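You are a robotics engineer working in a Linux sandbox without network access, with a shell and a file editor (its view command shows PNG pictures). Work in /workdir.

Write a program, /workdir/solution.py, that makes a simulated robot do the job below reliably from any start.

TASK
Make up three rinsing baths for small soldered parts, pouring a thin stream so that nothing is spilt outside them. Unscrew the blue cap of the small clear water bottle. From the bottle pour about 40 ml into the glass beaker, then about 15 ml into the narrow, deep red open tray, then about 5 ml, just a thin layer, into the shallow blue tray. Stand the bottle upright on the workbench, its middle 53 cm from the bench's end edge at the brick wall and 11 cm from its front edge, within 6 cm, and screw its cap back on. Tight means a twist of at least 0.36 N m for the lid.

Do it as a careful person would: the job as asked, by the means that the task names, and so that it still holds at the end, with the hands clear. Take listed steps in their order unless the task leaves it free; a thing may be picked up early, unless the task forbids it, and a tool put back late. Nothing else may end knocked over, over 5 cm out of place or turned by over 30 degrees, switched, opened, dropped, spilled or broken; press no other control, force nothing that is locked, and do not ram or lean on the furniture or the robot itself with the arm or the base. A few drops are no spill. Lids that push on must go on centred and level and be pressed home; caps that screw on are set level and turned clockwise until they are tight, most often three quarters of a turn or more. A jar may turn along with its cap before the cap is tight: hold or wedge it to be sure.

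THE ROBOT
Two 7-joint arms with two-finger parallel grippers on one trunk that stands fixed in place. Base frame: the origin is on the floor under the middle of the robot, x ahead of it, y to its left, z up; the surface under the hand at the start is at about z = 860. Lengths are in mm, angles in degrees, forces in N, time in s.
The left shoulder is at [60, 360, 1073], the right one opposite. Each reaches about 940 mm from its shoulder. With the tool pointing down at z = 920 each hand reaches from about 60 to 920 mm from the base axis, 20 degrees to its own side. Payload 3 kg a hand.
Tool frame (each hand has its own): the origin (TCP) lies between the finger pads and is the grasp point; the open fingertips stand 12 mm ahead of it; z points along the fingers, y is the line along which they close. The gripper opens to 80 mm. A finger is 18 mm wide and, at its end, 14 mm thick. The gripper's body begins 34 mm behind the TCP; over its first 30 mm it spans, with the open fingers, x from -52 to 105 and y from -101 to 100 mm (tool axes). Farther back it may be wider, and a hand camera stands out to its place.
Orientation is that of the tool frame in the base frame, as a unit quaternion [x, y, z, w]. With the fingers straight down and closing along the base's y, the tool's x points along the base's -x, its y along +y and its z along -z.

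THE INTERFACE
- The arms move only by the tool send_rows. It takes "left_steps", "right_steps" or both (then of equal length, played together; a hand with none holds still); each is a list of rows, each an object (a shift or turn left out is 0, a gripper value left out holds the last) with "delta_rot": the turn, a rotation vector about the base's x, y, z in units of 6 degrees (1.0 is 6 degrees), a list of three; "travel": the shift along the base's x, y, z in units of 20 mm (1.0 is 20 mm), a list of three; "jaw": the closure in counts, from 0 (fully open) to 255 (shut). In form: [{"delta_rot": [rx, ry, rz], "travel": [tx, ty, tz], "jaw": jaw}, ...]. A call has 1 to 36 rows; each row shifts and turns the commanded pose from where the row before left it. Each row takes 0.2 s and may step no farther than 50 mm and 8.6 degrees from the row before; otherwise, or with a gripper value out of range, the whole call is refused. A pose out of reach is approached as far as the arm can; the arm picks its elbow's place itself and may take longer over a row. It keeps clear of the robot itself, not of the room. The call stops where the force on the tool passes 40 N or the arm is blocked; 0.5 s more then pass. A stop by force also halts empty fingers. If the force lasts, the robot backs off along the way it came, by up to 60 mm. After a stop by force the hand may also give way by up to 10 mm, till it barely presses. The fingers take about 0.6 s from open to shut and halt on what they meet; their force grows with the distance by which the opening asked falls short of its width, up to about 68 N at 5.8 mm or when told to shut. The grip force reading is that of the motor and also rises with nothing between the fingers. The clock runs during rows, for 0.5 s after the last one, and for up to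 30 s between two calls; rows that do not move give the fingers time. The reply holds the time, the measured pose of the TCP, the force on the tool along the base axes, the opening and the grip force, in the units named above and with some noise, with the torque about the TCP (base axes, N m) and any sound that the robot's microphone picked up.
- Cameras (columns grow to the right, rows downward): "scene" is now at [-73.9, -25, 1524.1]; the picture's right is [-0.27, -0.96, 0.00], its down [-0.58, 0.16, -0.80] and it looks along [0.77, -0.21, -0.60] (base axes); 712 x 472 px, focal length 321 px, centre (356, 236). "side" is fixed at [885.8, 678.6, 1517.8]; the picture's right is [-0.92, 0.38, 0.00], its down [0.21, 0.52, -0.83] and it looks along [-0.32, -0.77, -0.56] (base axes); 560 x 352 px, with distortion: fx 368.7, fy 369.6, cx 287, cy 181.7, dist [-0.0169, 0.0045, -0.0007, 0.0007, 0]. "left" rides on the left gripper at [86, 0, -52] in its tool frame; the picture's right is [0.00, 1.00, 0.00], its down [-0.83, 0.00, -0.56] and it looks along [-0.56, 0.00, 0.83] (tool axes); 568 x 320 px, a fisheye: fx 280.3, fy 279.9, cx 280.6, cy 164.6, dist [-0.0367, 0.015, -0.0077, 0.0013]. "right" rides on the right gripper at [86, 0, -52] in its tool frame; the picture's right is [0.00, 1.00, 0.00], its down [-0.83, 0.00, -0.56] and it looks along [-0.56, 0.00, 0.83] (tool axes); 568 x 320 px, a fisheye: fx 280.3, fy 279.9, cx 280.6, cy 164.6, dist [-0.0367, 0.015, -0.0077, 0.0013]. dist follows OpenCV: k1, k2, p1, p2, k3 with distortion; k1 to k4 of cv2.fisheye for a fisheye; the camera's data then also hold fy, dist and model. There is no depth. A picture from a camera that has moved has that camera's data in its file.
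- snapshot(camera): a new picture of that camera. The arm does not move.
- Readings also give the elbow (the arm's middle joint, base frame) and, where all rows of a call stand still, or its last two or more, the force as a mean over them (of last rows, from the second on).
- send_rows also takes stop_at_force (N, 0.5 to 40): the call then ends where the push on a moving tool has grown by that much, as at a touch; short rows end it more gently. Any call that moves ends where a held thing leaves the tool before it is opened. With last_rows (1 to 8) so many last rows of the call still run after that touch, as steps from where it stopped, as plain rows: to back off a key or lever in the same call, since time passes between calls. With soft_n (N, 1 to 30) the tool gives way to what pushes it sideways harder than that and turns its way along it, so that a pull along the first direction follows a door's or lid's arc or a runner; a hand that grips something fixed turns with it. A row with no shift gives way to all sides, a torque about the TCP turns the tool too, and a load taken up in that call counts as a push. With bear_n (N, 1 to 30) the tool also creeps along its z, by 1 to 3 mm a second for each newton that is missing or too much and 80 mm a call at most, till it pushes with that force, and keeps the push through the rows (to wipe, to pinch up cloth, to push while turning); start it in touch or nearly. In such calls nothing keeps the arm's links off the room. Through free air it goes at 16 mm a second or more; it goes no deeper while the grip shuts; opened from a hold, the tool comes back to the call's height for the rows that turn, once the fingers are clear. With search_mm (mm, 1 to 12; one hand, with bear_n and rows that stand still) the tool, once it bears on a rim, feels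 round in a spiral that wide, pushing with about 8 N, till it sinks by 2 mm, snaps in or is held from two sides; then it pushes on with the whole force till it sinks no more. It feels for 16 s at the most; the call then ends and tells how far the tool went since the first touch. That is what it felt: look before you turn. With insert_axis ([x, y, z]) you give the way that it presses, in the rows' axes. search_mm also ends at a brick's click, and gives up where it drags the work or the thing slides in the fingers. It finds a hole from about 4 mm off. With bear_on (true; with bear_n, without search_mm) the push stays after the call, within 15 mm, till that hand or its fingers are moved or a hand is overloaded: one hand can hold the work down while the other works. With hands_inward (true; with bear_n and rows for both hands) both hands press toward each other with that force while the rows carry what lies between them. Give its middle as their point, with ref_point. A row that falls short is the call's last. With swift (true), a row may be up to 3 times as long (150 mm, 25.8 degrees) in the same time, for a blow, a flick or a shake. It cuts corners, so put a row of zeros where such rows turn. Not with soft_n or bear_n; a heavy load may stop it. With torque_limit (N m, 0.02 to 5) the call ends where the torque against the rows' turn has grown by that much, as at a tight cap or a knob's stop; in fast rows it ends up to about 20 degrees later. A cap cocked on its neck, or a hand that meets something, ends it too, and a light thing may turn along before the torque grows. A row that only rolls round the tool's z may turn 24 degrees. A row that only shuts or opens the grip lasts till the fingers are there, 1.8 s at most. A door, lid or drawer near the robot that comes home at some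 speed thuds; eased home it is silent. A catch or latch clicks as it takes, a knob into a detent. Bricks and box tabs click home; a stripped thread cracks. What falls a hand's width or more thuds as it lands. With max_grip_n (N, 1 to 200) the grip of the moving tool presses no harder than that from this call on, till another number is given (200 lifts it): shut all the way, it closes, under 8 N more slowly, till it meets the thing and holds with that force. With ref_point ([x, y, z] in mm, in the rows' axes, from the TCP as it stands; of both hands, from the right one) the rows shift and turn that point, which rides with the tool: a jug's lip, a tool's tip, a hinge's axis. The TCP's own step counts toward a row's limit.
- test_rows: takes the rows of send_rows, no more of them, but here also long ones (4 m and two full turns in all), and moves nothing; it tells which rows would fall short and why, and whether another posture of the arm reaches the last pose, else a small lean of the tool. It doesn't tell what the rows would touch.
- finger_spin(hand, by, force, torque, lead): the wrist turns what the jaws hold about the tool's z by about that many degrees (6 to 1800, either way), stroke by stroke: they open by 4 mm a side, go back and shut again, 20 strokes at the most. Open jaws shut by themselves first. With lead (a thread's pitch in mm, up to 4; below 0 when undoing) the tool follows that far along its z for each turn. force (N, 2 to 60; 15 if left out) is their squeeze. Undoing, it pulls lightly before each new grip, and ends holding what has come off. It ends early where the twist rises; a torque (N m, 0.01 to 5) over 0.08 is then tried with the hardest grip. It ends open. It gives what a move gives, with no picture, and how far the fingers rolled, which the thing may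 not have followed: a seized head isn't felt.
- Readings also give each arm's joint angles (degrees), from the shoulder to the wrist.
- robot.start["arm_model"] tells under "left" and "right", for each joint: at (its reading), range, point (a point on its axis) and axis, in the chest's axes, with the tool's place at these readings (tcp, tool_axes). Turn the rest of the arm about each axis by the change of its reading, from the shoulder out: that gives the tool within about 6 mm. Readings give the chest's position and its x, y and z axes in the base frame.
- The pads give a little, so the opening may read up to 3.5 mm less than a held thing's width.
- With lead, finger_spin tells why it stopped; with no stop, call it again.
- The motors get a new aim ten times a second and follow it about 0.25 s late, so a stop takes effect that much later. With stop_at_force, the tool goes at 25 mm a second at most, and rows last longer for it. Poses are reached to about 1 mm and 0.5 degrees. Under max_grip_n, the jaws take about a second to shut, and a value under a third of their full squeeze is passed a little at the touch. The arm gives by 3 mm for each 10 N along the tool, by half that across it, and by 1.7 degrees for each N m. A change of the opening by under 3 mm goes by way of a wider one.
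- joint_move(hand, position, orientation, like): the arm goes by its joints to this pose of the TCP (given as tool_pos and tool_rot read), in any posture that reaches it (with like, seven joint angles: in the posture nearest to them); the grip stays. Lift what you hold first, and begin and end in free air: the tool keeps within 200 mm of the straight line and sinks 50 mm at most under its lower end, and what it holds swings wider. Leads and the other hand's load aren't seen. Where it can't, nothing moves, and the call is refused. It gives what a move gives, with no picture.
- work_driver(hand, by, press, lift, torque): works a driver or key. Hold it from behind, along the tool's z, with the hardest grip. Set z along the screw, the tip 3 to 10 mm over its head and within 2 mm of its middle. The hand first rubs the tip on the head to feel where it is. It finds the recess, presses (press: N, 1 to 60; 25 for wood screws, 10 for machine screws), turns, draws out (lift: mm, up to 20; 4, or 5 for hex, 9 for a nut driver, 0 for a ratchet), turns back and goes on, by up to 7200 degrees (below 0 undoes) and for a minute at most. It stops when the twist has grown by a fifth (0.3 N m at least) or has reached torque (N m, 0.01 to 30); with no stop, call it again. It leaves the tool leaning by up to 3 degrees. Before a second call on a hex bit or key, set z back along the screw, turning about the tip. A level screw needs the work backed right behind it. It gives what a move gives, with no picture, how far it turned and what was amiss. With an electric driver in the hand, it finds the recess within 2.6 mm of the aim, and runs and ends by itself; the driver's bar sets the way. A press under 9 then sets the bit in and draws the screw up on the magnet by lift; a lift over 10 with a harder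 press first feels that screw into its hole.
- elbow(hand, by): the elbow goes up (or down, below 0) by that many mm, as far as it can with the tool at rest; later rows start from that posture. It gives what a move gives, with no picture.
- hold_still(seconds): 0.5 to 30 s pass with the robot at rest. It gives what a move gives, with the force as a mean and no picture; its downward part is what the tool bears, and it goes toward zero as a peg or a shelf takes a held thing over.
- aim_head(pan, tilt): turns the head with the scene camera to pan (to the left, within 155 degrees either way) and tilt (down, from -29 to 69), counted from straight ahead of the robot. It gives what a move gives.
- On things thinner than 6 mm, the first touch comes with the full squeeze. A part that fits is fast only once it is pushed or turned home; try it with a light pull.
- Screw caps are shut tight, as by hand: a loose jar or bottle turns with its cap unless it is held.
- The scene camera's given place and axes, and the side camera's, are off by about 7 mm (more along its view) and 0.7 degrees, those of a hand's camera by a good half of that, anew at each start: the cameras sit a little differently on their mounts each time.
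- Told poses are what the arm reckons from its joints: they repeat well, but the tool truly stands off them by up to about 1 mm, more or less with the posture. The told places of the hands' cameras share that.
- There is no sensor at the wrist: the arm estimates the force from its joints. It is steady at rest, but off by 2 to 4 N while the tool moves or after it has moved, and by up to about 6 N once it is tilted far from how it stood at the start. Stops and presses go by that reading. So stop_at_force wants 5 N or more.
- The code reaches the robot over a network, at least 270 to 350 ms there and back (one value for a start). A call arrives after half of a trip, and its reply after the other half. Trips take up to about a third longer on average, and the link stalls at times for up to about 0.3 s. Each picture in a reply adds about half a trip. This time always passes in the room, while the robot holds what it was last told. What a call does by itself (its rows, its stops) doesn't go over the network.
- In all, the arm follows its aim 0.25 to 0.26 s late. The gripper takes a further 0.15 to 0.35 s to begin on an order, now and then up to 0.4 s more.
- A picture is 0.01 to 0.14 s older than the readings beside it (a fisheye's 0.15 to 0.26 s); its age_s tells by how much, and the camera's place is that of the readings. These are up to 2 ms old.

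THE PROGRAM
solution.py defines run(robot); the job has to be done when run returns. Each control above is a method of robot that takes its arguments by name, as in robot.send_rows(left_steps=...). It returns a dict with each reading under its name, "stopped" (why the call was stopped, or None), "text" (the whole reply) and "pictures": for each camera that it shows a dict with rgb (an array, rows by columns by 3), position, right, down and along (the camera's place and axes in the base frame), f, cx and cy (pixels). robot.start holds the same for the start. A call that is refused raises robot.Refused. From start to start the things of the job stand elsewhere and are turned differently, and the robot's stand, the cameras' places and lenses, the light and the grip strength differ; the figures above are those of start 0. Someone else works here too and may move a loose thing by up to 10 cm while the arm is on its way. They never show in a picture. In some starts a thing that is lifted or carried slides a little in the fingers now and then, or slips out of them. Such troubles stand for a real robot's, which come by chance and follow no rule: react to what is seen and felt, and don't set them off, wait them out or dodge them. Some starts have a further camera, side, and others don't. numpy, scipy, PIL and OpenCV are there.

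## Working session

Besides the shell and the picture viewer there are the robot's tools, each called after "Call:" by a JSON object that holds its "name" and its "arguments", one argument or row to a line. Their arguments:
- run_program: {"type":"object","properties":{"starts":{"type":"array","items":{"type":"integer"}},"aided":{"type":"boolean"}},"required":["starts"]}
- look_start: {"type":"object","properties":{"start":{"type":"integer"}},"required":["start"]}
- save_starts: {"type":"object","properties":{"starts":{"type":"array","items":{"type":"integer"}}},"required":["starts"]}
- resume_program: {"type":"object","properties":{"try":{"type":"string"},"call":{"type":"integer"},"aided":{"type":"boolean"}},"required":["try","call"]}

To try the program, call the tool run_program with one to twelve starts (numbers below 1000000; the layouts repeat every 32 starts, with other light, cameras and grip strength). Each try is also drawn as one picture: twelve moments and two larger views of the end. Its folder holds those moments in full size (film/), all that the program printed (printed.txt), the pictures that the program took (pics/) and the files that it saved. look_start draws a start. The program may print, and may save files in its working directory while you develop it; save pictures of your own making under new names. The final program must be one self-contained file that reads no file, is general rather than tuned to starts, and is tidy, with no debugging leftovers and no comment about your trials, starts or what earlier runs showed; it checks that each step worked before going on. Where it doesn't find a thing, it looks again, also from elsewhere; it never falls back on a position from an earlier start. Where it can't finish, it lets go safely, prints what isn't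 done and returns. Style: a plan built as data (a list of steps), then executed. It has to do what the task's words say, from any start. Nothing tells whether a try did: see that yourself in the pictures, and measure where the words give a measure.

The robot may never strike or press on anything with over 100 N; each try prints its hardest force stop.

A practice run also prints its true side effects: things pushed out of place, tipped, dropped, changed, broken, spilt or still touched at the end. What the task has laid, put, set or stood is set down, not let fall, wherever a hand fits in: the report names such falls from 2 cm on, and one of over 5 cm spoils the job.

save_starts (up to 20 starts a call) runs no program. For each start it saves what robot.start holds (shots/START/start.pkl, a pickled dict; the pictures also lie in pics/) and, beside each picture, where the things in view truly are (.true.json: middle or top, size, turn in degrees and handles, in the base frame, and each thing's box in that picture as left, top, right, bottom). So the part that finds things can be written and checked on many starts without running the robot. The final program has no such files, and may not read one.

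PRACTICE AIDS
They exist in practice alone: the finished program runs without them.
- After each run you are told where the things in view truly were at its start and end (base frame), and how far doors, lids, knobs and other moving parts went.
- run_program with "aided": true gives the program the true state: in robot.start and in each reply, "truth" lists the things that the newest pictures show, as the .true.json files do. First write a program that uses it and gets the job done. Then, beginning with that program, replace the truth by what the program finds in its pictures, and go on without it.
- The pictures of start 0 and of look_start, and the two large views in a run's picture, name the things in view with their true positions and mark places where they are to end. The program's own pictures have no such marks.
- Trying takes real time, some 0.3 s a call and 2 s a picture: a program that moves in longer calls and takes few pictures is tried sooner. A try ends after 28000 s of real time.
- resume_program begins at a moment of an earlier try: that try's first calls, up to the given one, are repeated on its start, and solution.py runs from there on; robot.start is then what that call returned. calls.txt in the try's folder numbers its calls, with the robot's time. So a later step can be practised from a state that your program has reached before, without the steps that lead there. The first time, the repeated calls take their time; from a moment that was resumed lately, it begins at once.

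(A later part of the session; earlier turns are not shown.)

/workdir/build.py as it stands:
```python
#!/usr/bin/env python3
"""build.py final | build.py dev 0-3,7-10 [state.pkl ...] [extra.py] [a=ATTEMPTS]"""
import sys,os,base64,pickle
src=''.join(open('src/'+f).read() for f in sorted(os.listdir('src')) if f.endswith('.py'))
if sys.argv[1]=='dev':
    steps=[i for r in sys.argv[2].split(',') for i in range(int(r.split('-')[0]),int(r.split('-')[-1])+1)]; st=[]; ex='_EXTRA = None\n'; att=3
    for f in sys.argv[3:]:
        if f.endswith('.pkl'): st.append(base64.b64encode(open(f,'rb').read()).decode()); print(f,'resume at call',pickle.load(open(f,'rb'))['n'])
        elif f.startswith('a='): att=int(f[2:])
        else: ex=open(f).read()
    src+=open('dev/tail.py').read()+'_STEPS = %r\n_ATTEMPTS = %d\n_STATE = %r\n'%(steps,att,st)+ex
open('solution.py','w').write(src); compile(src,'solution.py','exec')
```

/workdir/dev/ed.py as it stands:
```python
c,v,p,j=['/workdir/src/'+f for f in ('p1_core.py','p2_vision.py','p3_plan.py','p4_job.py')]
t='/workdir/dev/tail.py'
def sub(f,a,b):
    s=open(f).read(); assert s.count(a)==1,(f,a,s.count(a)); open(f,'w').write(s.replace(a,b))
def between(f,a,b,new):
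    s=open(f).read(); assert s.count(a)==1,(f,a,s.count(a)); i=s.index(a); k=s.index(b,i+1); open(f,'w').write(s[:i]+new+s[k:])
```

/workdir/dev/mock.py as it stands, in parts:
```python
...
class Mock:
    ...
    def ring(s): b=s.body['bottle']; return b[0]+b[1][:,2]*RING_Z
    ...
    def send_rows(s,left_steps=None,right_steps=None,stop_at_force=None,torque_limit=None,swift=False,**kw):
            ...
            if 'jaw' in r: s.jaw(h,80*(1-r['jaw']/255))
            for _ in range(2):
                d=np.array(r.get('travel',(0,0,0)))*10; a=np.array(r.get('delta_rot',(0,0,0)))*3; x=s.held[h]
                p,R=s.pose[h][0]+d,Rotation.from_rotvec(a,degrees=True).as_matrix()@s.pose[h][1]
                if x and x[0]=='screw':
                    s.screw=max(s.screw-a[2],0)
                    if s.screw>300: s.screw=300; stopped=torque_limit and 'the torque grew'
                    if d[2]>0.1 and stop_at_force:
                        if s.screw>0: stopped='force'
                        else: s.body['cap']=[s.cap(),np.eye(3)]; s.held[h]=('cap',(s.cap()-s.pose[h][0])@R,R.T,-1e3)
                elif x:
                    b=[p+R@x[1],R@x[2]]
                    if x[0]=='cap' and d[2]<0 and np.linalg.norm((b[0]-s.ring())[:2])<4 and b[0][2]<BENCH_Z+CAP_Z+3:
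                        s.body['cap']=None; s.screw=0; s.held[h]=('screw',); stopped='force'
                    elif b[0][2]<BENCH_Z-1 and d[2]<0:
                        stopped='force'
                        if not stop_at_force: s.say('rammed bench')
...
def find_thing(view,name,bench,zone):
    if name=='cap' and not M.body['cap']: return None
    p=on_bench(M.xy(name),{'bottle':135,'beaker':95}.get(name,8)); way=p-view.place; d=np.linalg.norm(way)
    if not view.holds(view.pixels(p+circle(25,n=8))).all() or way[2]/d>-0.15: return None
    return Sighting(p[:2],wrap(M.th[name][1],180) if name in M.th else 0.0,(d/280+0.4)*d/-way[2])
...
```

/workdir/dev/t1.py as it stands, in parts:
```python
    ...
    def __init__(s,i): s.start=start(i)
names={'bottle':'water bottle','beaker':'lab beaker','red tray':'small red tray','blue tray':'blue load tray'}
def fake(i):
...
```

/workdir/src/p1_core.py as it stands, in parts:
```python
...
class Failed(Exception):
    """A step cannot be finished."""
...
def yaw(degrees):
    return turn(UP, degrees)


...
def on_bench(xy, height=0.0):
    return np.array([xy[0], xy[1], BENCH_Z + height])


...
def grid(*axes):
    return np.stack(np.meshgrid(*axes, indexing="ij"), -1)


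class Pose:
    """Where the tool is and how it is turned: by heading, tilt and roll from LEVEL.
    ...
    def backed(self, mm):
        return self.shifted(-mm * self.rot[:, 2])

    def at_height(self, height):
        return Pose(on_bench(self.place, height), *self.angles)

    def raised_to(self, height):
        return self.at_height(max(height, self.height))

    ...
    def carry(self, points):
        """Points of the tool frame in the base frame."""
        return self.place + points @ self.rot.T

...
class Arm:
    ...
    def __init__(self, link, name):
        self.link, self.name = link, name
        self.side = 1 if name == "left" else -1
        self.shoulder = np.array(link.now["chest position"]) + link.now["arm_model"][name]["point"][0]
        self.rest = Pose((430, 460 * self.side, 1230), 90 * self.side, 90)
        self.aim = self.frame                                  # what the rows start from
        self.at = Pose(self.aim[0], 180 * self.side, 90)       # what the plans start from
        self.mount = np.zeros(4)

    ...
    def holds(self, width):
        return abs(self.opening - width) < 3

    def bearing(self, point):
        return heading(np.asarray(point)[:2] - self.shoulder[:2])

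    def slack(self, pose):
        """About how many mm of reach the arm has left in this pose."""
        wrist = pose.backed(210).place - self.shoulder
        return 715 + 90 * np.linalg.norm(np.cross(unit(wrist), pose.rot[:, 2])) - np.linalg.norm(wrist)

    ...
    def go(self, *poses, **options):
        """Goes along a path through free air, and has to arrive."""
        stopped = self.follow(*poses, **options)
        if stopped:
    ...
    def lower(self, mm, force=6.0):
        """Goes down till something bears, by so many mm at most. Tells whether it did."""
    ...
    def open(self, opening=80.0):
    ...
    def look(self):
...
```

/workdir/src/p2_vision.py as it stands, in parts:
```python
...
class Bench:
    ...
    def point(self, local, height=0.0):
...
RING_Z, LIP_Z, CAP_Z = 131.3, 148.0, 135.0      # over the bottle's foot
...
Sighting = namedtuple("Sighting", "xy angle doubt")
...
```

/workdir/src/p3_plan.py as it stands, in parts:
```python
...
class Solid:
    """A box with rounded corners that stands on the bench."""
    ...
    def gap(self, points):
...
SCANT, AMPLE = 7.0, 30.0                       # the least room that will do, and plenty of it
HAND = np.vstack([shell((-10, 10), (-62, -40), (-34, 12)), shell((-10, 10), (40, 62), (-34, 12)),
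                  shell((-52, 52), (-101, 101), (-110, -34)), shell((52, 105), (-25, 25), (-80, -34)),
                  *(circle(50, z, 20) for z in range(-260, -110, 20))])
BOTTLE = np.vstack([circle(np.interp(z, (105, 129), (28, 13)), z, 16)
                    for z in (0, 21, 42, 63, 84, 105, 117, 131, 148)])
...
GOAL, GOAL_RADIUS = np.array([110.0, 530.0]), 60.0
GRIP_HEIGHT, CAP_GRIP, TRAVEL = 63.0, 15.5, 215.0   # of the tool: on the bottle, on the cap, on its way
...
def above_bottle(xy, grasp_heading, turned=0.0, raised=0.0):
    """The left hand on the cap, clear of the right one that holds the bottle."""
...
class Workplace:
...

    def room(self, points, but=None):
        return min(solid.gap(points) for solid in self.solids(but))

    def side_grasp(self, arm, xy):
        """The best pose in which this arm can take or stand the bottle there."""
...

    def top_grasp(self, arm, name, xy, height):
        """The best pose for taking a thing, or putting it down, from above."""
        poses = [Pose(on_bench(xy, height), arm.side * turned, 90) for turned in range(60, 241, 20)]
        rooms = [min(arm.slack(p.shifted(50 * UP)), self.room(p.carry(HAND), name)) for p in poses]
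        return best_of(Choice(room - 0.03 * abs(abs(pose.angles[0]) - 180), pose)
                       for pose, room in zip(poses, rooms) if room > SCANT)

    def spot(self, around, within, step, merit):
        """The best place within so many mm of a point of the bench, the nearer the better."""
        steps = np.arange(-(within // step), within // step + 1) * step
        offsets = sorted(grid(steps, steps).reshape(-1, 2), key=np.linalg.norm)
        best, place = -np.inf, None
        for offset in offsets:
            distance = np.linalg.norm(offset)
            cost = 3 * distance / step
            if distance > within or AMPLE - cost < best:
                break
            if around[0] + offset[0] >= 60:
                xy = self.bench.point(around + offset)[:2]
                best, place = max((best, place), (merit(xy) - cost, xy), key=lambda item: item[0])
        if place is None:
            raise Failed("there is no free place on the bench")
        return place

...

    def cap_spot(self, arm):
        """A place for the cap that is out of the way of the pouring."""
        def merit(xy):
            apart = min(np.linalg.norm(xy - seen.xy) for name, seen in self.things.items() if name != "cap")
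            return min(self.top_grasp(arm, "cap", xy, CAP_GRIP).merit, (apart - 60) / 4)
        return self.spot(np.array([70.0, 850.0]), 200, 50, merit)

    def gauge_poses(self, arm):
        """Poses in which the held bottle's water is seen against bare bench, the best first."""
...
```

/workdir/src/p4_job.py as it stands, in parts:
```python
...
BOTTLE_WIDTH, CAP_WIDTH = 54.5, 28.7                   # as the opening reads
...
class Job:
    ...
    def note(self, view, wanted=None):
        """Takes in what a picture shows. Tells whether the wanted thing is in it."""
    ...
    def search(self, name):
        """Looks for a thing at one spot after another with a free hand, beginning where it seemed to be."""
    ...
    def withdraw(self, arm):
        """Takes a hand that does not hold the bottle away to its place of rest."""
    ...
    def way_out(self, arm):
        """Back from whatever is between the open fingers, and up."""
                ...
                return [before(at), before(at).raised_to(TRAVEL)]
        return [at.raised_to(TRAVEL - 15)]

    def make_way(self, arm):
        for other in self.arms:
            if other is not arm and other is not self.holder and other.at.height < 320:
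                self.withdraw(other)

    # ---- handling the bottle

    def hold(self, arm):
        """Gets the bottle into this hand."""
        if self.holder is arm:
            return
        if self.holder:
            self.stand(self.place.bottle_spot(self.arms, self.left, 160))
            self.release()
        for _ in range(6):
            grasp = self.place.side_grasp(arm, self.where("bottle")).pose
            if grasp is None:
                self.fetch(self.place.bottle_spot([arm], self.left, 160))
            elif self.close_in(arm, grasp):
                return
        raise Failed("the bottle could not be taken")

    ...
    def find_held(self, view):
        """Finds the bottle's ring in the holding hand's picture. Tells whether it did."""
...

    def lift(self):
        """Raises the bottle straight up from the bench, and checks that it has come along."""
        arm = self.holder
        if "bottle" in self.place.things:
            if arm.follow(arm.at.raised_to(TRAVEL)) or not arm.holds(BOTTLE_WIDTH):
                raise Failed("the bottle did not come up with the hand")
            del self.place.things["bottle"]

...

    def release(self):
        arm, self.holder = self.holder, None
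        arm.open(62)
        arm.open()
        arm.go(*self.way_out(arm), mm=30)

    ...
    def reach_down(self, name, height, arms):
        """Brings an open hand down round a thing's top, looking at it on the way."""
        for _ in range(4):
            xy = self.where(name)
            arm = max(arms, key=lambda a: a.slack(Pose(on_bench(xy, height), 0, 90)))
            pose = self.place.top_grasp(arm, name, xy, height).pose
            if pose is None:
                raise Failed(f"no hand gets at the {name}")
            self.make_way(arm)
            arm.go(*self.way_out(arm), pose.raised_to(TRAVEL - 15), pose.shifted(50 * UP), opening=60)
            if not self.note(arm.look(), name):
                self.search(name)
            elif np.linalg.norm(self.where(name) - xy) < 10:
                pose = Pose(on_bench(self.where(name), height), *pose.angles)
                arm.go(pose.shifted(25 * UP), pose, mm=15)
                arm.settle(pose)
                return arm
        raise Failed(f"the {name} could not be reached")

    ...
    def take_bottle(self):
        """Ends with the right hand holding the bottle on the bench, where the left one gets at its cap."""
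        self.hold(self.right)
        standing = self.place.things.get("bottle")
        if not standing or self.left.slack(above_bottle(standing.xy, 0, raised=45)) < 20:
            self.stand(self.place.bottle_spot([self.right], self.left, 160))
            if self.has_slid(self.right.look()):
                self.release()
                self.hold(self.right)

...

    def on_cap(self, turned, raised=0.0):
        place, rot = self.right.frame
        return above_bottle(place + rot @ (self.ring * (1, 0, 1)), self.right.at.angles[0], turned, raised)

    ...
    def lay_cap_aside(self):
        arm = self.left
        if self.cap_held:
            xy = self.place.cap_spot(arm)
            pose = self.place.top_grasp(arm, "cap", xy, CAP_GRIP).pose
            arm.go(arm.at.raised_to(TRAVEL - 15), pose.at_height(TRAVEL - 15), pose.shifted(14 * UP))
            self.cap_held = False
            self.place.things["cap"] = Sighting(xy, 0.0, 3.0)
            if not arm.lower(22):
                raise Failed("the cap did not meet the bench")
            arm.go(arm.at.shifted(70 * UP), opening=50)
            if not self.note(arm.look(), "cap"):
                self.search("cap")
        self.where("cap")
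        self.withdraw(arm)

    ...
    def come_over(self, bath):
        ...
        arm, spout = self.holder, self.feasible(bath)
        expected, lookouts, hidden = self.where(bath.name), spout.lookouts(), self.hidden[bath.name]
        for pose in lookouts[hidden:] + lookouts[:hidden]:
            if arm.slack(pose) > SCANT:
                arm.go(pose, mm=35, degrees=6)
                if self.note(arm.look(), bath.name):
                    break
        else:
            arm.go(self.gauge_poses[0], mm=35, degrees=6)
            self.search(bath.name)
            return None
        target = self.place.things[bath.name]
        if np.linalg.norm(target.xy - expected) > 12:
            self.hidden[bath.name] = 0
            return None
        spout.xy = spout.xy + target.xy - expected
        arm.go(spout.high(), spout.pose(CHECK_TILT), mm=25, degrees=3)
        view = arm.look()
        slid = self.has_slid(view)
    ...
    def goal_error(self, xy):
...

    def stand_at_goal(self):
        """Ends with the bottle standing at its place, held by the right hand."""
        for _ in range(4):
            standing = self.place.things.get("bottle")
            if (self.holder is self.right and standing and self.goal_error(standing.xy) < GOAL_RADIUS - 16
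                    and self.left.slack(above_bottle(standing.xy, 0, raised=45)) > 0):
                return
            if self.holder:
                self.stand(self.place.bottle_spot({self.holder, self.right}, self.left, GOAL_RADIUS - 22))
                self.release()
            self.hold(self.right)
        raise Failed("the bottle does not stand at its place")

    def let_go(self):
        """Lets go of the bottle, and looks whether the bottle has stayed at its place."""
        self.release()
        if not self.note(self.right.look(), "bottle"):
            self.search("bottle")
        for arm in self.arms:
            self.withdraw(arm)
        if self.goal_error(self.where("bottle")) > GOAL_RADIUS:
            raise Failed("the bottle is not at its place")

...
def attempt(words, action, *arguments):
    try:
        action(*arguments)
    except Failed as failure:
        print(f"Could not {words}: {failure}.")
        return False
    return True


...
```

```bash
cd /workdir && sed -i 's/if s.screw>0: stopped/if s.screw>1: stopped/; s/if d<12: s.say(.hands.,d)/if d<12 and not (s.pose["left"][1][2,2]<-0.9 and np.linalg.norm((s.pose["left"][0]-s.pose["right"][0])[:2])<5): s.say("hands",d)/' dev/mock.py; (python3 dev/mock.py 0-31 1 > v/m1.txt 2>&1 &) ; python3 dev/mock.py 0-31 2 > v/m2.txt 2>&1; sleep 15; cat v/m1.txt v/m2.txt | sed "s/'beaker': //; s/'red tray': //; s/'blue tray': //; s/ screw 300//; s/ cpu [0-9]*//; s/Could not //g" | cut -c1-330
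```

```text
0 207 calls 455s {39.4, 15.1, 4.9} goal 34 ['14 slid bottle', '102 moved blue tray', '107 lost bottle', '111 moved bottle'] {'left hits bottle': (0, 107)} ['pour 15 ml into the red tray: the bottle did not meet the bench.', 'Done.']
1 177 calls 385s {39.4, 15.1, 4.9} goal 33 ['52 moved beaker', '102 slid bottle', '126 moved blue tray']  ['Done.']
2 208 calls 430s {39.4, 15.1, 4.9} goal 34 ['40 moved blue tray', '63 moved cap', '79 slid bottle', '100 slid bottle']  ['Done.']
3 211 calls 463s {39.4, 14.9, 4.9} goal 0 ['52 moved beaker', '73 lost bottle', '76 moved bottle', '103 lost bottle'] {'left hits bottle': (0, 103)} ['pour 15 ml into the red tray: the bottle did not come up with the hand.', 'pour 15 ml into the red tray: the bottle did not meet the bench.', 'Done.']
4 202 calls 421s {39.4, 14.9, 4.9} goal 0 ['85 slid bottle', '106 slid bottle', '110 moved blue tray']  ['Done.']
5 146 calls 318s {39.4, 14.7, 4.9} goal 0 ['19 slid bottle', '53 moved blue tray', '87 moved cap']  ['Done.']
6 206 calls 435s {39.4, 15.1, 4.9} goal 19 ['19 lost bottle', '77 moved beaker', '95 slid bottle', '128 moved red tray']  ['take hold of the bottle: the bottle did not come up with the hand.', 'Done.']
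7 211 calls 435s {39.4, 14.7, 4.9} goal 89 screw 0 ['34 moved blue tray', '63 lost bottle', '88 moved blue tray', '88 lost bottle'] {'right hits bottle': (0, 63)} ['pour 15 ml into the red tray: the bottle did not meet the bench.', 'pour 15 ml into the red tray: the bottle did not come up with the hand.', 'stand the bottle at it
8 172 calls 354s {39.4, 14.7, 4.9} goal 0 ['11 moved bottle', '79 slid bottle', '113 moved bottle']  ['Done.']
9 197 calls 420s {39.4, 14.9, 4.9} goal 0 ['78 moved cap', '80 moved cap', '85 slid bottle', '106 lost bottle'] {'left hits cap': (2, 83)} ['pour 15 ml into the red tray: the bottle did not come up with the hand.', 'Done.']
10 220 calls 460s {39.4, 15.1, 4.9} goal 0 ['79 slid bottle', '83 moved red tray', '124 moved red tray', '124 slid bottle']  ['Done.']
11 203 calls 425s {39.4, 15.1, 4.9} goal 0 ['40 moved blue tray', '45 slid bottle', '66 moved blue tray', '66 lost bottle']  ['pour 40 ml into the beaker: the bottle did not come up with the hand.', 'Done.']
12 214 calls 464s {39.4, 14.9, 4.9} goal 18 ['25 moved beaker', '40 moved blue tray', '84 lost bottle', '112 lost bottle'] {'left hits bottle': (0, 112)} ['pour 15 ml into the red tray: the bottle did not come up with the hand.', 'pour 15 ml into the red tray: the bottle did not meet the bench.', 'Done.']
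13 206 calls 437s {39.4, 15.1, 4.9} goal 0 ['19 moved beaker', '45 lost bottle', '131 lost bottle'] {'left hits bottle': (0, 131)} ['pour 40 ml into the beaker: the bottle did not come up with the hand.', 'pour 5 ml into the blue tray: the bottle did not meet the bench.', 'Done.']
14 218 calls 467s {39.4, 14.9, 4.9} goal 0 ['40 moved blue tray', '45 slid bottle', '100 moved beaker', '112 lost bottle'] {'left hits bottle': (0, 112)} ['pour 15 ml into the red tray: the bottle did not meet the bench.', 'Done.']
15 198 calls 425s {39.4, 15.1, 4.9} goal 19 ['45 lost bottle', '85 moved beaker', '95 moved blue tray', '95 lost bottle']  ['pour 40 ml into the beaker: the bottle did not come up with the hand.', 'pour 15 ml into the red tray: the bottle did not come up with the hand.', 'Done.']
16 208 calls 436s {39.4, 15.1, 4.9} goal 0 ['40 moved blue tray', '45 slid bottle', '100 slid bottle']  ['Done.']
17 185 calls 384s {39.4, 14.7, 4.9} goal 30 ['25 moved blue tray', '45 slid bottle', '90 slid bottle', '116 moved beaker'] {'right hits beaker': (0, 120)} ['Done.']
18 133 calls 299s {39.4, 14.7, 4.9} goal 13 ['13 slid bottle', '64 moved beaker', '126 moved blue tray']  ['Done.']
19 166 calls 358s {39.4, 14.7, 4.9} goal 21 ['13 slid bottle', '64 moved blue tray', '71 slid bottle']  ['Done.']
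20 192 calls 417s {39.4, 15.1, 4.9} goal 0 ['39 lost bottle', '55 moved blue tray', '89 lost bottle', '112 moved cap']  ['pour 40 ml into the beaker: the bottle did not come up with the hand.', 'pour 15 ml into the red tray: the bottle did not come up with the hand.', 'Done.']
21 220 calls 473s {39.4, 14.9, 4.9} goal 0 ['86 moved cap', '91 lost bottle', '148 slid bottle'] {'left hits bottle': (0, 91)} ['pour 15 ml into the red tray: the bottle did not meet the bench.', 'Done.']
22 202 calls 422s {39.4, 14.9, 4.9} goal 0 ['85 slid bottle', '106 slid bottle', '110 moved red tray']  ['Done.']
23 38 calls 65s {} goal 138 ['11 moved bottle']  ['take hold of the bottle: no hand gets at the bottle.', 'take hold of the bottle: no hand gets at the bottle.', 'take hold of the bottle: no hand gets at the bottle.', 'take hold of the bottle: no hand gets at the bottle.', 'take hold of the bottle: no hand gets at the bottle.', 
24 205 calls 462s {39.4, 15.1, 4.9} goal 0 ['97 lost bottle', '107 moved blue tray', '116 moved bottle'] {'left hits bottle': (0, 97)} ['pour 15 ml into the red tray: the bottle did not meet the bench.', 'Done.']
25 236 calls 487s {39.4, 15.1, 4.9} goal 0 ['45 slid bottle', '66 moved blue tray', '100 lost bottle', '116 moved beaker']  ['pour 15 ml into the red tray: the bottle did not come up with the hand.', 'Done.']
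26 206 calls 440s {39.4, 14.7, 5.4} goal 0 ['11 moved bottle', '73 slid bottle', '106 lost bottle'] {'right hits bottle': (0, 106)} ['pour 5 ml into the blue tray: the bottle did not meet the bench.', 'Done.']
27 210 calls 447s {39.4, 15.1, 4.9} goal 37 ['19 moved beaker', '45 slid bottle', '73 moved cap', '163 lost cap'] {'right hits beaker': (0, 19)} ['set the cap on the bottle: the cap is not between the fingers.', 'Done.']
28 199 calls 419s {39.4, 15.1, 4.9} goal 0 ['73 slid bottle', '94 moved blue tray', '94 lost bottle', '97 moved bottle'] {'hands': (11, 34)} ['pour 15 ml into the red tray: the bottle did not come up with the hand.', 'Done.']
29 207 calls 456s {39.4, 14.7, 5.5} goal 34 ['58 moved beaker', '69 lost bottle', '81 moved red tray', '108 lost bottle'] {'right hits bottle': (0, 69), 'left hits bottle': (0, 108)} ['pour 15 ml into the red tray: the bottle did not meet the bench.', 'pour 5 ml into the blue tray: the bottle did not meet the bench.', 'Done.']
30 168 calls 355s {39.4, 14.7, 4.9} goal 19 ['19 lost bottle', '61 slid bottle', '65 moved beaker', '99 moved beaker']  ['take hold of the bottle: the bottle did not come up with the hand.', 'Done.']
31 208 calls 433s {39.4, 15.1, 4.9} goal 0 ['45 slid bottle', '66 moved blue tray', '100 slid bottle']  ['Done.']
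0 204 calls 435s {39.4, 14.9, 4.9} goal 21 ['14 lost bottle', '93 moved red tray', '108 slid bottle']  ['take hold of the bottle: the bottle did not come up with the hand.', 'Done.']
1 203 calls 429s {39.4, 15.1, 4.9} goal 19 ['45 moved blue tray', '79 slid bottle', '100 lost bottle', '128 moved cap'] {'hands': (2, 177)} ['pour 15 ml into the red tray: the bottle did not come up with the hand.', 'Done.']
2 198 calls 430s {39.4, 15.1, 4.9} goal 33 ['40 moved blue tray', '52 moved beaker', '102 slid bottle', '153 slid cap'] {'bench left': (-4, 164)} ['set the cap on the bottle: the cap does not go over the neck.', 'let go: the cap did not meet the bench.', 'Done.']
3 197 calls 418s {39.4, 14.9, 4.9} goal 0 ['39 lost bottle', '55 moved blue tray', '101 slid bottle', '105 moved red tray']  ['pour 40 ml into the beaker: the bottle did not come up with the hand.', 'Done.']
4 178 calls 391s {39.4, 15.1, 4.9} goal 0 ['73 lost bottle', '76 moved bottle', '98 moved cap']  ['pour 15 ml into the red tray: the bottle did not come up with the hand.', 'Done.']
5 216 calls 494s {39.4, 14.7, 5.5} goal 0 ['69 lost bottle', '81 moved blue tray', '112 lost bottle'] {'right hits bottle': (0, 69), 'left hits bottle': (0, 112)} ['pour 15 ml into the red tray: the bottle did not meet the bench.', 'pour 5 ml into the blue tray: the bottle did not meet the bench.', 'Done.']
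6 166 calls 371s {39.4, 15.1, 4.9} goal 18 ['79 moved beaker', '91 slid bottle', '115 moved blue tray']  ['Done.']
7 214 calls 463s {39.4, 14.7, 5.4} goal 39 ['34 moved blue tray', '46 moved beaker', '74 lost bottle', '115 slid bottle'] {'right hits bottle': (0, 74), 'right hits blue tray': (0, 81)} ['pour 15 ml into the red tray: the bottle did not meet the bench.', 'stand the bottle at its place: there is no free place on the bench.', 'Don
8 150 calls 333s {39.4, 14.7, 4.9} goal 0 ['75 lost bottle', '121 moved blue tray', '126 moved red tray'] {'right hits bottle': (0, 75)} ['pour 5 ml into the blue tray: the bottle did not meet the bench.', 'Done.']
9 196 calls 436s {39.4, 14.9, 4.9} goal 0 ['44 moved beaker', '88 lost bottle', '98 moved blue tray', '107 slid bottle'] {'left hits bottle': (0, 88)} ['pour 15 ml into the red tray: the bottle did not meet the bench.', 'Done.']
10 226 calls 491s {39.4, 15.1, 4.9} goal 0 ['96 moved red tray', '106 lost bottle', '135 lost bottle'] {'left hits bottle': (0, 106)} ['pour 15 ml into the red tray: the bottle did not meet the bench.', 'pour 15 ml into the red tray: the bottle did not come up with the hand.', 'Done.']
11 224 calls 472s {39.4, 14.9, 4.9} goal 13 ['40 moved blue tray', '63 moved blue tray', '91 slid bottle', '124 lost bottle'] {'left hits bottle': (0, 124)} ['pour 15 ml into the red tray: the bottle did not meet the bench.', 'Done.']
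12 225 calls 488s {39.4, 15.1, 4.9} goal 18 ['11 moved bottle', '83 moved blue tray', '107 lost bottle', '134 lost bottle'] {'left hits bottle': (0, 107)} ['pour 15 ml into the red tray: the bottle did not meet the bench.', 'pour 15 ml into the red tray: the bottle did not come up with the hand.', 'Done.']
13 241 calls 491s {39.4, 15.1, 4.9} goal 0 ['40 moved blue tray', '45 slid bottle', '146 slid bottle']  ['Done.']
14 194 calls 428s {39.4, 15.1, 4.9} goal 9 ['11 moved bottle', '19 lost bottle', '29 lost bottle']  ['take hold of the bottle: the bottle did not come up with the hand.', 'take hold of the bottle: the bottle did not come up with the hand.', 'Done.']
15 214 calls 457s {39.4, 15.1, 4.9} goal 19 ['19 slid bottle', '58 lost bottle', '115 moved red tray', '119 moved red tray'] {'hands': (2, 128), 'held bottle': (3, 130)} ['pour 40 ml into the beaker: the bottle did not come up with the hand.', 'Done.']
16 227 calls 484s {39.4, 14.9, 4.9} goal 34 ['91 lost bottle', '121 moved red tray', '131 moved blue tray', '131 slid bottle'] {'left hits bottle': (0, 91), 'left hits blue tray': (0, 138)} ['pour 15 ml into the red tray: the bottle did not meet the bench.', 'Done.']
17 197 calls 411s {39.4, 14.7, 5.4} goal 0 ['69 slid bottle', '102 moved beaker', '102 slid bottle', '115 moved red tray']  ['Done.']
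18 133 calls 300s {39.4, 14.7, 4.9} goal 13 ['83 moved blue tray']  ['Done.']
19 165 calls 357s {39.4, 14.7, 4.9} goal 0 ['27 moved blue tray', '47 lost bottle', '63 lost bottle', '92 moved beaker']  ['pour 40 ml into the beaker: the bottle did not come up with the hand.', 'pour 40 ml into the beaker: the bottle did not come up with the hand.', 'Done.']
20 189 calls 423s {39.4, 15.1, 4.9} goal 0 ['104 moved cap', '109 lost bottle'] {'left hits bottle': (0, 109)} ['pour 5 ml into the blue tray: the bottle did not meet the bench.', 'Done.']
21 215 calls 455s {39.4, 15.1, 4.9} goal 0 ['52 moved cap', '79 lost bottle', '119 slid bottle']  ['pour 15 ml into the red tray: the bottle did not come up with the hand.', 'Done.']
22 216 calls 453s {39.4, 14.9, 4.9} goal 0 ['55 moved cap', '85 slid bottle', '118 slid bottle']  ['Done.']
23 208 calls 432s {39.4, 14.9, 4.9} goal 0 ['50 moved cap', '91 slid bottle', '112 slid bottle', '116 moved blue tray']  ['Done.']
24 206 calls 437s {39.4, 14.9, 4.9} goal 0 ['73 slid bottle', '74 moved blue tray', '106 lost bottle', '110 moved bottle'] {'left hits bottle': (0, 106)} ['pour 15 ml into the red tray: the bottle did not meet the bench.', 'Done.']
25 253 calls 517s {39.4, 15.1, 5.4} goal 0 ['84 moved cap', '103 slid bottle', '158 slid bottle']  ['Done.']
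26 210 calls 467s {39.4, 14.7, 5.5} goal 0 ['69 lost bottle', '90 moved cap', '112 lost bottle'] {'right hits bottle': (0, 69), 'left hits bottle': (0, 112)} ['pour 15 ml into the red tray: the bottle did not meet the bench.', 'pour 5 ml into the blue tray: the bottle did not meet the bench.', 'Done.']
27 189 calls 414s {39.4, 15.1, 4.9} goal 0 ['58 moved beaker', '69 moved cap', '91 slid bottle', '142 lost cap']  ['set the cap on the bottle: the cap is not between the fingers.', 'Done.']
28 224 calls 479s {39.4, 14.9, 4.9} goal 0 ['85 slid bottle', '89 moved cap', '91 moved blue tray', '118 lost bottle'] {'hands': (11, 34), 'left hits bottle': (0, 118)} ['pour 15 ml into the red tray: the bottle did not meet the bench.', 'Done.']
29 180 calls 380s {39.4, 14.7, 4.9} goal 34 ['19 lost bottle', '74 moved beaker', '85 slid bottle', '118 moved red tray']  ['take hold of the bottle: the bottle did not come up with the hand.', 'Done.']
30 170 calls 374s {39.4, 14.7, 4.9} goal 0 ['11 moved bottle', '17 slid bottle', '75 slid bottle', '81 moved red tray']  ['Done.']
31 212 calls 450s {39.4, 14.9, 4.9} goal 0 ['40 moved blue tray', '79 moved blue tray', '91 lost bottle', '140 slid bottle'] {'left hits bottle': (0, 91)} ['pour 15 ml into the red tray: the bottle did not meet the bench.', 'Done.']
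```

```bash
cd /workdir && python3 dev/mock.py 28 1 v | sed -n 18,32p; python3 dev/mock.py 1 2 v | awk '$1>165 && $1<186'
```

```text
25 left 8 [ 663.   94. 1010.] 29 
26 left 9 [ 663.   94. 1010.] 42 
27 left 1 [ 663.   94. 1010.] 29 
28 left 8 [ 663.   94. 1010.] 29 
29 left 9 [ 663.   94. 1010.] 42 
30 left 1 [ 663.   94. 1010.] 29 
31 left 8 [ 663.   94. 1010.] 29 
32 left 6 [ 663.   94. 1019.] 29 
33 left 5 [ 663.   94. 1055.] 29 
34 left 13 [610. 300. 890.] 29 
35 left 10 [610. 300. 873.] 29 force
36 left 5 [610. 300. 943.] 50 
38 left 16 [ 430.  460. 1230.] 50 
39 right 6 [ 662.   94. 1075.] 54 
40 right 10 [ 509. -220. 1075.] 54 
166 right 5 [636.  31. 965.] 80 
168 right 7 [719.  30. 923.] 80 
170 right 4 [728.  30. 923.] 80 
171 right 1 [730.  30. 923.] 80 
172 right 1 [730.  30. 923.] 54 
174 left 18 [703. 201. 925.] 60 
176 left 6 [703. 201. 875.] 60 
177 left 1 [703. 201. 875.] 29 
179 left 7 [ 703.  201. 1060.] 29 
180 left 11 [ 731.   30. 1055.] 29 
182 left 5 [ 731.   30. 1028.] 29 
183 left 10 [ 731.   30. 1015.] 29 force
184 left 1 [ 731.   30. 1015.] 29 
185 left 25 [ 731.   30. 1012.] 29 
```

```bash
cd /workdir && python3 - <<'E'
exec(open('dev/ed.py').read())
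# the holding hand as an obstacle
sub(p,'''    def room(self, points, but=None):
        return min(solid.gap(points) for solid in self.solids(but))
''','''    def room(self, points, but=None, holder=None):
        """How near these points come to anything, also to the hand that holds the standing bottle."""
        solids = self.solids(but)
        if holder:
            solids.append(Solid(holder.at.backed(110).place, holder.at.angles[0], 160, 202, 168, 20))
        return min(solid.gap(points) for solid in solids)
''')
sub(p,'def top_grasp(self, arm, name, xy, height):','def top_grasp(self, arm, name, xy, height, holder):')
sub(p,'self.room(p.carry(HAND), name)) for p in poses]','self.room(p.carry(HAND), name, holder)) for p in poses]')
sub(p,'def cap_spot(self, arm):','def cap_spot(self, arm, holder):')
sub(p,'self.top_grasp(arm, "cap", xy, CAP_GRIP).merit','self.top_grasp(arm, "cap", xy, CAP_GRIP, holder).merit')
sub(j,'self.place.top_grasp(arm, name, xy, height).pose','self.place.top_grasp(arm, name, xy, height, self.holder).pose')
sub(j,'self.place.cap_spot(arm)','self.place.cap_spot(arm, self.holder)')
sub(j,'self.place.top_grasp(arm, "cap", xy, CAP_GRIP).pose','self.place.top_grasp(arm, "cap", xy, CAP_GRIP, self.holder).pose')
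# wider fall-backs for a spot
between(p,'    def spot(self','    def cap_spot','''    def spot(self, around, radii, merit):
        """The best place near a point of the bench, within the first of the radii that has one."""
        for radius in radii:
            offsets = sorted(grid(np.arange(-4, 5), np.arange(-4, 5)).reshape(-1, 2), key=np.linalg.norm)
            best, place = -np.inf, None
            for offset in offsets:
                cost, local = 3 * np.linalg.norm(offset), around + offset * radius / 4
                if np.linalg.norm(offset) > 4 or AMPLE - cost < best:
                    break
                if local[0] >= 60:
                    xy = self.bench.point(local)[:2]
                    best, place = max((best, place), (merit(xy) - cost, xy), key=lambda item: item[0])
            if place is not None:
                return place
        raise Failed("there is no free place on the bench")

    def bottle_spot(self, arms, capper, radii=(160, 260)):
        """A place near the goal where these arms can take the bottle, and the capper gets at its top."""
        def merit(xy):
            room = min(self.room(on_bench(xy) + BOTTLE, "bottle"),
                       capper.slack(above_bottle(xy, 0, raised=45)))
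            if room < SCANT:
                return -np.inf
            return min(room, *(self.side_grasp(arm, xy).merit for arm in arms))
        return self.spot(GOAL, radii, merit)

''')
sub(p,'return self.spot(np.array([70.0, 850.0]), 200, 50, merit)','return self.spot(np.array([70.0, 850.0]), (200, 320), merit)')
s=open(j).read().replace('self.left, 160)','self.left)'); open(j,'w').write(s)
between(j,'    def stand_at_goal(self):','    def let_go','''    def stand_at_goal(self):
        """Ends with the bottle standing at its place, held by the right hand."""
        spot = None
        for _ in range(5):
            standing = self.place.things.get("bottle")
            if self.holder is self.right and standing:
                allowed = 55 if spot is not None and np.linalg.norm(standing.xy - spot) < 8 else 44
                if self.goal_error(standing.xy) < allowed and self.cap_reach(standing.xy) > 0:
                    return
            if self.holder:
                radii = (38, 50) if self.holder is self.right else (38, 160, 260)
                spot = self.place.bottle_spot({self.holder, self.right}, self.left, radii)
                self.stand(spot)
                self.release()
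            self.hold(self.right)
        raise Failed("the bottle does not stand at its place")

''')
sub(j,'if not standing or self.left.slack(above_bottle(standing.xy, 0, raised=45)) < 20:','if not standing or self.cap_reach(standing.xy) < 20:')
sub(j,'''    def on_cap(self, turned''','''    def cap_reach(self, xy):
        return self.left.slack(above_bottle(xy, 0, raised=45))

    def on_cap(self, turned''')
# checks of the grip
between(j,'    def lift(self):','    def release(self):','''    def check_bottle(self):
        if not self.holder.holds(BOTTLE_WIDTH):
            raise Failed("the bottle is not between the fingers")

    def lift(self):
        """Raises the bottle straight up from the bench, and checks that it has come along."""
        if "bottle" in self.place.things:
            self.holder.go(self.holder.at.raised_to(TRAVEL))
        self.check_bottle()
        self.place.things.pop("bottle", None)

    def stand(self, xy):
        """Stands the held bottle there, and keeps hold of it."""
        arm = self.holder
        grasp = self.place.side_grasp(arm, xy).pose
        self.lift()
        arm.go(arm.at.raised_to(TRAVEL), grasp.at_height(TRAVEL))
        room = 10 if self.find_held(arm.look()) else 70
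        self.check_bottle()
        arm.go(grasp.at_height(RING_Z - self.ring[0] + room), mm=30)
        self.place.things["bottle"] = Sighting(arm.at.carry(self.ring)[:2], 0.0, 1.0)
        if not arm.lower(room + 10):
            raise Failed("the bottle did not meet the bench")

''')
between(j,'    def make_way(self, arm):','    # ---- handling the bottle','''    def make_way(self, arm):
        """Takes the other hand out of this one's way, unless it holds the bottle on the bench."""
        other = self.left if arm is self.right else self.right
        if other is not self.holder:
            if other.at.height < 320:
                self.withdraw(other)
        elif "bottle" not in self.place.things and other.at is not other.aside:
            other.go(other.at.raised_to(TRAVEL), other.aside, mm=35, degrees=6)

''')
sub(c,'''        self.rest = Pose((430, 460 * self.side, 1230), 90 * self.side, 90)
''','''        self.rest = Pose((430, 460 * self.side, 1230), 90 * self.side, 90)
        self.aside = Pose((600, 500 * self.side, 1130), 46 * self.side, 0)    # with the bottle in the hand
''')
sub(j,'''        else:
            arm.go(self.gauge_poses[0], mm=35, degrees=6)
            self.search(bath.name)''','''        else:
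            self.search(bath.name)''')
E
(python3 dev/mock.py 0-31 3 > v/m1.txt 2>&1 &) ; python3 dev/mock.py 0-31 2 > v/m2.txt 2>&1; sleep 15; cat v/m1.txt v/m2.txt | sed "s/'beaker': //; s/'red tray': //; s/'blue tray': //; s/ screw 300//; s/ cpu [0-9]*//; s/Could not //g" | grep "} {\|] {\|Not done\|Error\|SPILT" | cut -c1-400
```

```text
0 218 calls 468s {39.4, 14.9, 4.9} goal 0 ['15 moved blue tray', '90 moved blue tray', '95 lost bottle', '125 lost bottle'] {'left hits bottle': (0, 95)} ['pour 15 ml into the red tray: the bottle is not between the fingers.', 'pour 15 ml into the red tray: the bottle is not between the fingers.', 'Done.']
2 220 calls 465s {39.4, 14.9, 4.9} goal 34 ['91 slid bottle', '112 moved blue tray', '124 lost bottle'] {'left hits bottle': (0, 124)} ['pour 15 ml into the red tray: the bottle is not between the fingers.', 'Done.']
4 197 calls 419s {39.4, 14.9, 4.9} goal 0 ['78 moved blue tray', '85 slid bottle', '106 moved blue tray', '106 lost bottle'] {'left hits blue tray': (1, 92)} ['pour 15 ml into the red tray: the bottle is not between the fingers.', 'Done.']
7 179 calls 373s {39.4, 14.7, 4.9} goal 0 ['63 slid bottle', '84 slid bottle', '85 moved blue tray', '129 moved blue tray'] {'right hits blue tray': (0, 91)} ['Done.']
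8 188 calls 401s {39.4, 14.7, 5.4} goal 0 ['63 slid bottle', '85 moved red tray', '96 moved blue tray', '96 lost bottle'] {'right hits bottle': (0, 96)} ['pour 5 ml into the blue tray: the bottle is not between the fingers.', 'Done.']
10 220 calls 465s {39.4, 14.9, 4.9} goal 0 ['40 moved blue tray', '79 moved blue tray', '91 lost bottle', '124 slid bottle'] {'left hits bottle': (0, 91)} ['pour 15 ml into the red tray: the bottle is not between the fingers.', 'Done.']
12 249 calls 519s {39.4, 14.9, 4.9} goal 19 ['11 moved bottle', '75 moved bottle', '99 lost bottle', '132 lost bottle'] {'left hits bottle': (0, 99)} ['pour 15 ml into the red tray: the bottle is not between the fingers.', 'pour 15 ml into the red tray: the bottle is not between the fingers.', 'Done.']
14 232 calls 498s {39.4, 15.1, 5.4} goal 9 ['103 lost bottle', '124 moved cap', '136 lost bottle'] {'left hits bottle': (0, 103)} ['pour 15 ml into the red tray: the bottle is not between the fingers.', 'pour 5 ml into the blue tray: the bottle is not between the fingers.', 'Done.']
16 191 calls 417s {39.4, 14.9, 4.9} goal 0 ['11 moved bottle', '95 lost bottle', '129 moved red tray'] {'left hits bottle': (0, 95)} ['pour 15 ml into the red tray: the bottle is not between the fingers.', 'Done.']
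19 207 calls 432s {39.4, 14.7, 4.9} goal 0 ['42 moved blue tray', '47 slid bottle', '92 lost bottle'] {'right hits bottle': (0, 92)} ['pour 15 ml into the red tray: the bottle is not between the fingers.', 'Done.']
20 277 calls 558s {39.4, 14.9, 4.9} goal 88 screw 0 ['46 moved beaker', '102 slid bottle', '108 moved blue tray', '135 lost bottle'] {'hands': (3, 57), 'left hits blue tray': (0, 109), 'left hits bottle': (0, 135)} ['pour 15 ml into the red tray: the bottle is not between the fingers.', 'stand the bottle at its place: there is no free place on the bench.', 'stand the bottle at its place: there is 
22 197 calls 426s {39.4, 14.9, 4.9} goal 0 ['34 moved beaker', '52 moved beaker', '85 lost bottle', '106 lost bottle'] {'left hits bottle': (0, 85)} ['pour 15 ml into the red tray: the bottle is not between the fingers.', 'pour 15 ml into the red tray: the bottle is not between the fingers.', 'Done.']
23 214 calls 458s {39.4, 14.9, 4.9} goal 0 ['91 lost bottle', '109 moved cap', '121 lost bottle'] {'left hits bottle': (0, 91)} ['pour 15 ml into the red tray: the bottle is not between the fingers.', 'pour 15 ml into the red tray: the bottle is not between the fingers.', 'Done.']
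25 235 calls 490s {39.4, 15.1, 4.9} goal 0 ['11 moved bottle', '49 lost bottle', '66 moved blue tray', '99 lost bottle'] {'right hits bottle': (2, 11)} ['pour 40 ml into the beaker: the bottle is not between the fingers.', 'pour 15 ml into the red tray: the bottle is not between the fingers.', 'Done.']
26 186 calls 400s {39.4, 14.7, 4.9} goal 0 ['19 moved beaker', '40 moved red tray', '69 lost bottle', '114 slid bottle'] {'right hits bottle': (0, 69)} ['pour 15 ml into the red tray: the bottle is not between the fingers.', 'Done.']
27 214 calls 458s {39.4, 14.9, 4.9} goal 0 ['58 moved beaker', '86 moved cap', '91 lost bottle', '121 lost bottle'] {'left hits bottle': (0, 91)} ['pour 15 ml into the red tray: the bottle is not between the fingers.', 'pour 15 ml into the red tray: the bottle is not between the fingers.', 'Done.']
28 245 calls 517s {39.4, 15.1, 5.4} goal 37 ['46 moved beaker', '116 slid bottle', '122 moved blue tray', '149 slid bottle'] {'left hits blue tray': (0, 123)} ['Done.']
29 179 calls 390s {39.4, 14.7, 4.9} goal 34 ['40 moved red tray', '69 lost bottle', '88 lost bottle'] {'right hits bottle': (0, 69)} ['pour 15 ml into the red tray: the bottle is not between the fingers.', 'pour 15 ml into the red tray: the bottle is not between the fingers.', 'Done.']
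30 196 calls 427s {39.4, 14.7, 5.5} goal 0 ['69 lost bottle', '74 moved red tray', '99 lost bottle', '130 moved blue tray'] {'right hits bottle': (0, 69)} ['pour 15 ml into the red tray: the bottle is not between the fingers.', 'pour 5 ml into the blue tray: the bottle is not between the fingers.', 'Done.']
2 198 calls 430s {39.4, 15.1, 4.9} goal 33 ['40 moved blue tray', '52 moved beaker', '102 slid bottle', '153 slid cap'] {'bench left': (-4, 164)} ['set the cap on the bottle: the cap does not go over the neck.', 'let go: the cap did not meet the bench.', 'Done.']
5 197 calls 422s {39.4, 14.7, 4.9} goal 9 ['69 lost bottle', '90 slid bottle', '118 moved blue tray'] {'right hits bottle': (0, 69)} ['pour 15 ml into the red tray: the bottle is not between the fingers.', 'Done.']
7 219 calls 457s {39.4, 14.7, 5.4} goal 49 ['34 moved blue tray', '46 moved beaker', '74 lost bottle', '105 slid bottle'] {'right hits bottle': (0, 74)} ['pour 15 ml into the red tray: the bottle is not between the fingers.', 'Done.']
8 143 calls 316s {39.4, 14.7, 4.9} goal 0 ['75 lost bottle', '119 moved blue tray', '136 moved blue tray'] {'right hits bottle': (0, 75)} ['pour 5 ml into the blue tray: the bottle is not between the fingers.', 'Done.']
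9 225 calls 476s {39.4, 14.9, 4.9} goal 0 ['44 moved beaker', '88 lost bottle', '94 moved cap', '129 slid bottle'] {'left hits bottle': (0, 88)} ['pour 15 ml into the red tray: the bottle is not between the fingers.', 'Done.']
10 218 calls 467s {39.4, 15.1, 4.9} goal 0 ['96 moved red tray', '106 lost bottle', '127 lost bottle'] {'left hits bottle': (0, 106)} ['pour 15 ml into the red tray: the bottle is not between the fingers.', 'pour 15 ml into the red tray: the bottle is not between the fingers.', 'Done.']
11 220 calls 462s {39.4, 14.9, 4.9} goal 13 ['40 moved blue tray', '63 moved blue tray', '91 slid bottle', '124 lost bottle'] {'left hits bottle': (0, 124)} ['pour 15 ml into the red tray: the bottle is not between the fingers.', 'Done.']
12 240 calls 502s {39.4, 15.1, 4.9} goal 19 ['11 moved bottle', '83 moved blue tray', '107 lost bottle', '128 lost bottle'] {'left hits bottle': (0, 107)} ['pour 15 ml into the red tray: the bottle is not between the fingers.', 'pour 15 ml into the red tray: the bottle is not between the fingers.', 'Done.']
16 220 calls 470s {39.4, 14.9, 4.9} goal 0 ['91 lost bottle', '124 moved red tray', '124 slid bottle', '128 moved red tray'] {'left hits bottle': (0, 91)} ['pour 15 ml into the red tray: the bottle is not between the fingers.', 'Done.']
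20 197 calls 426s {39.4, 15.1, 4.9} goal 0 ['104 moved cap', '109 lost bottle', '117 moved bottle', '130 lost bottle'] {'left hits bottle': (0, 109)} ['pour 5 ml into the blue tray: the bottle is not between the fingers.', 'pour 5 ml into the blue tray: the bottle is not between the fingers.', 'Done.']
24 202 calls 428s {39.4, 14.9, 4.9} goal 0 ['73 slid bottle', '74 moved blue tray', '106 lost bottle'] {'left hits bottle': (0, 106)} ['pour 15 ml into the red tray: the bottle is not between the fingers.', 'Done.']
26 184 calls 395s {39.4, 14.7, 4.9} goal 34 ['69 lost bottle', '88 slid bottle', '92 moved red tray', '121 moved red tray'] {'right hits bottle': (0, 69), 'left hits red tray': (0, 139), 'right hits red tray': (0, 152)} ['pour 15 ml into the red tray: the bottle is not between the fingers.', 'Done.']
28 213 calls 451s {39.4, 14.9, 4.9} goal 0 ['85 slid bottle', '89 moved cap', '91 moved blue tray', '118 lost bottle'] {'left hits bottle': (0, 118)} ['pour 15 ml into the red tray: the bottle is not between the fingers.', 'Done.']
31 208 calls 441s {39.4, 14.9, 4.9} goal 0 ['40 moved blue tray', '79 moved blue tray', '91 lost bottle', '136 slid bottle'] {'left hits bottle': (0, 91)} ['pour 15 ml into the red tray: the bottle is not between the fingers.', 'Done.']
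```

```bash
cd /workdir && python3 - <<'E'
exec(open('dev/ed.py').read())
between(j,'''            pose = Pose(target - 170''','''        raise Failed(f"the {name} was not found")''','''            bearing = arm.bearing(target)
            pose = Pose(target - 170 * yaw(bearing)[:, 0], bearing + 180 * arm.side, 105)
            self.make_way(arm)
            crowded = self.holder and np.linalg.norm(pose.place - self.holder.at.place) < 270
            if arm.slack(pose) > SCANT and not crowded:
                arm.go(*self.way_out(arm), pose)
                if self.note(arm.look(), name):
                    return
''')
E
python3 dev/mock.py 20 3 | cut -c1-300; python3 dev/mock.py 18,31; python3 build.py dev 0-10 a=5
```

```text
20 269 calls 560s cpu 6 {'beaker': 39.4, 'red tray': 14.9, 'blue tray': 4.9} goal 0 screw 300 ['46 moved beaker', '107 moved blue tray', '140 slid bottle', '173 lost bottle'] {'left hits bottle': (0, 173)} ['Could not pour 40 ml into the beaker: the beaker was not found.', 'Could not pour 15 ml into
18 133 calls 300s cpu 3 {'beaker': 39.4, 'red tray': 14.7, 'blue tray': 4.9} goal 13 screw 300   ['Done.']
31 166 calls 369s cpu 4 {'beaker': 39.4, 'red tray': 15.1, 'blue tray': 4.9} goal 19 screw 300   ['Done.']
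```

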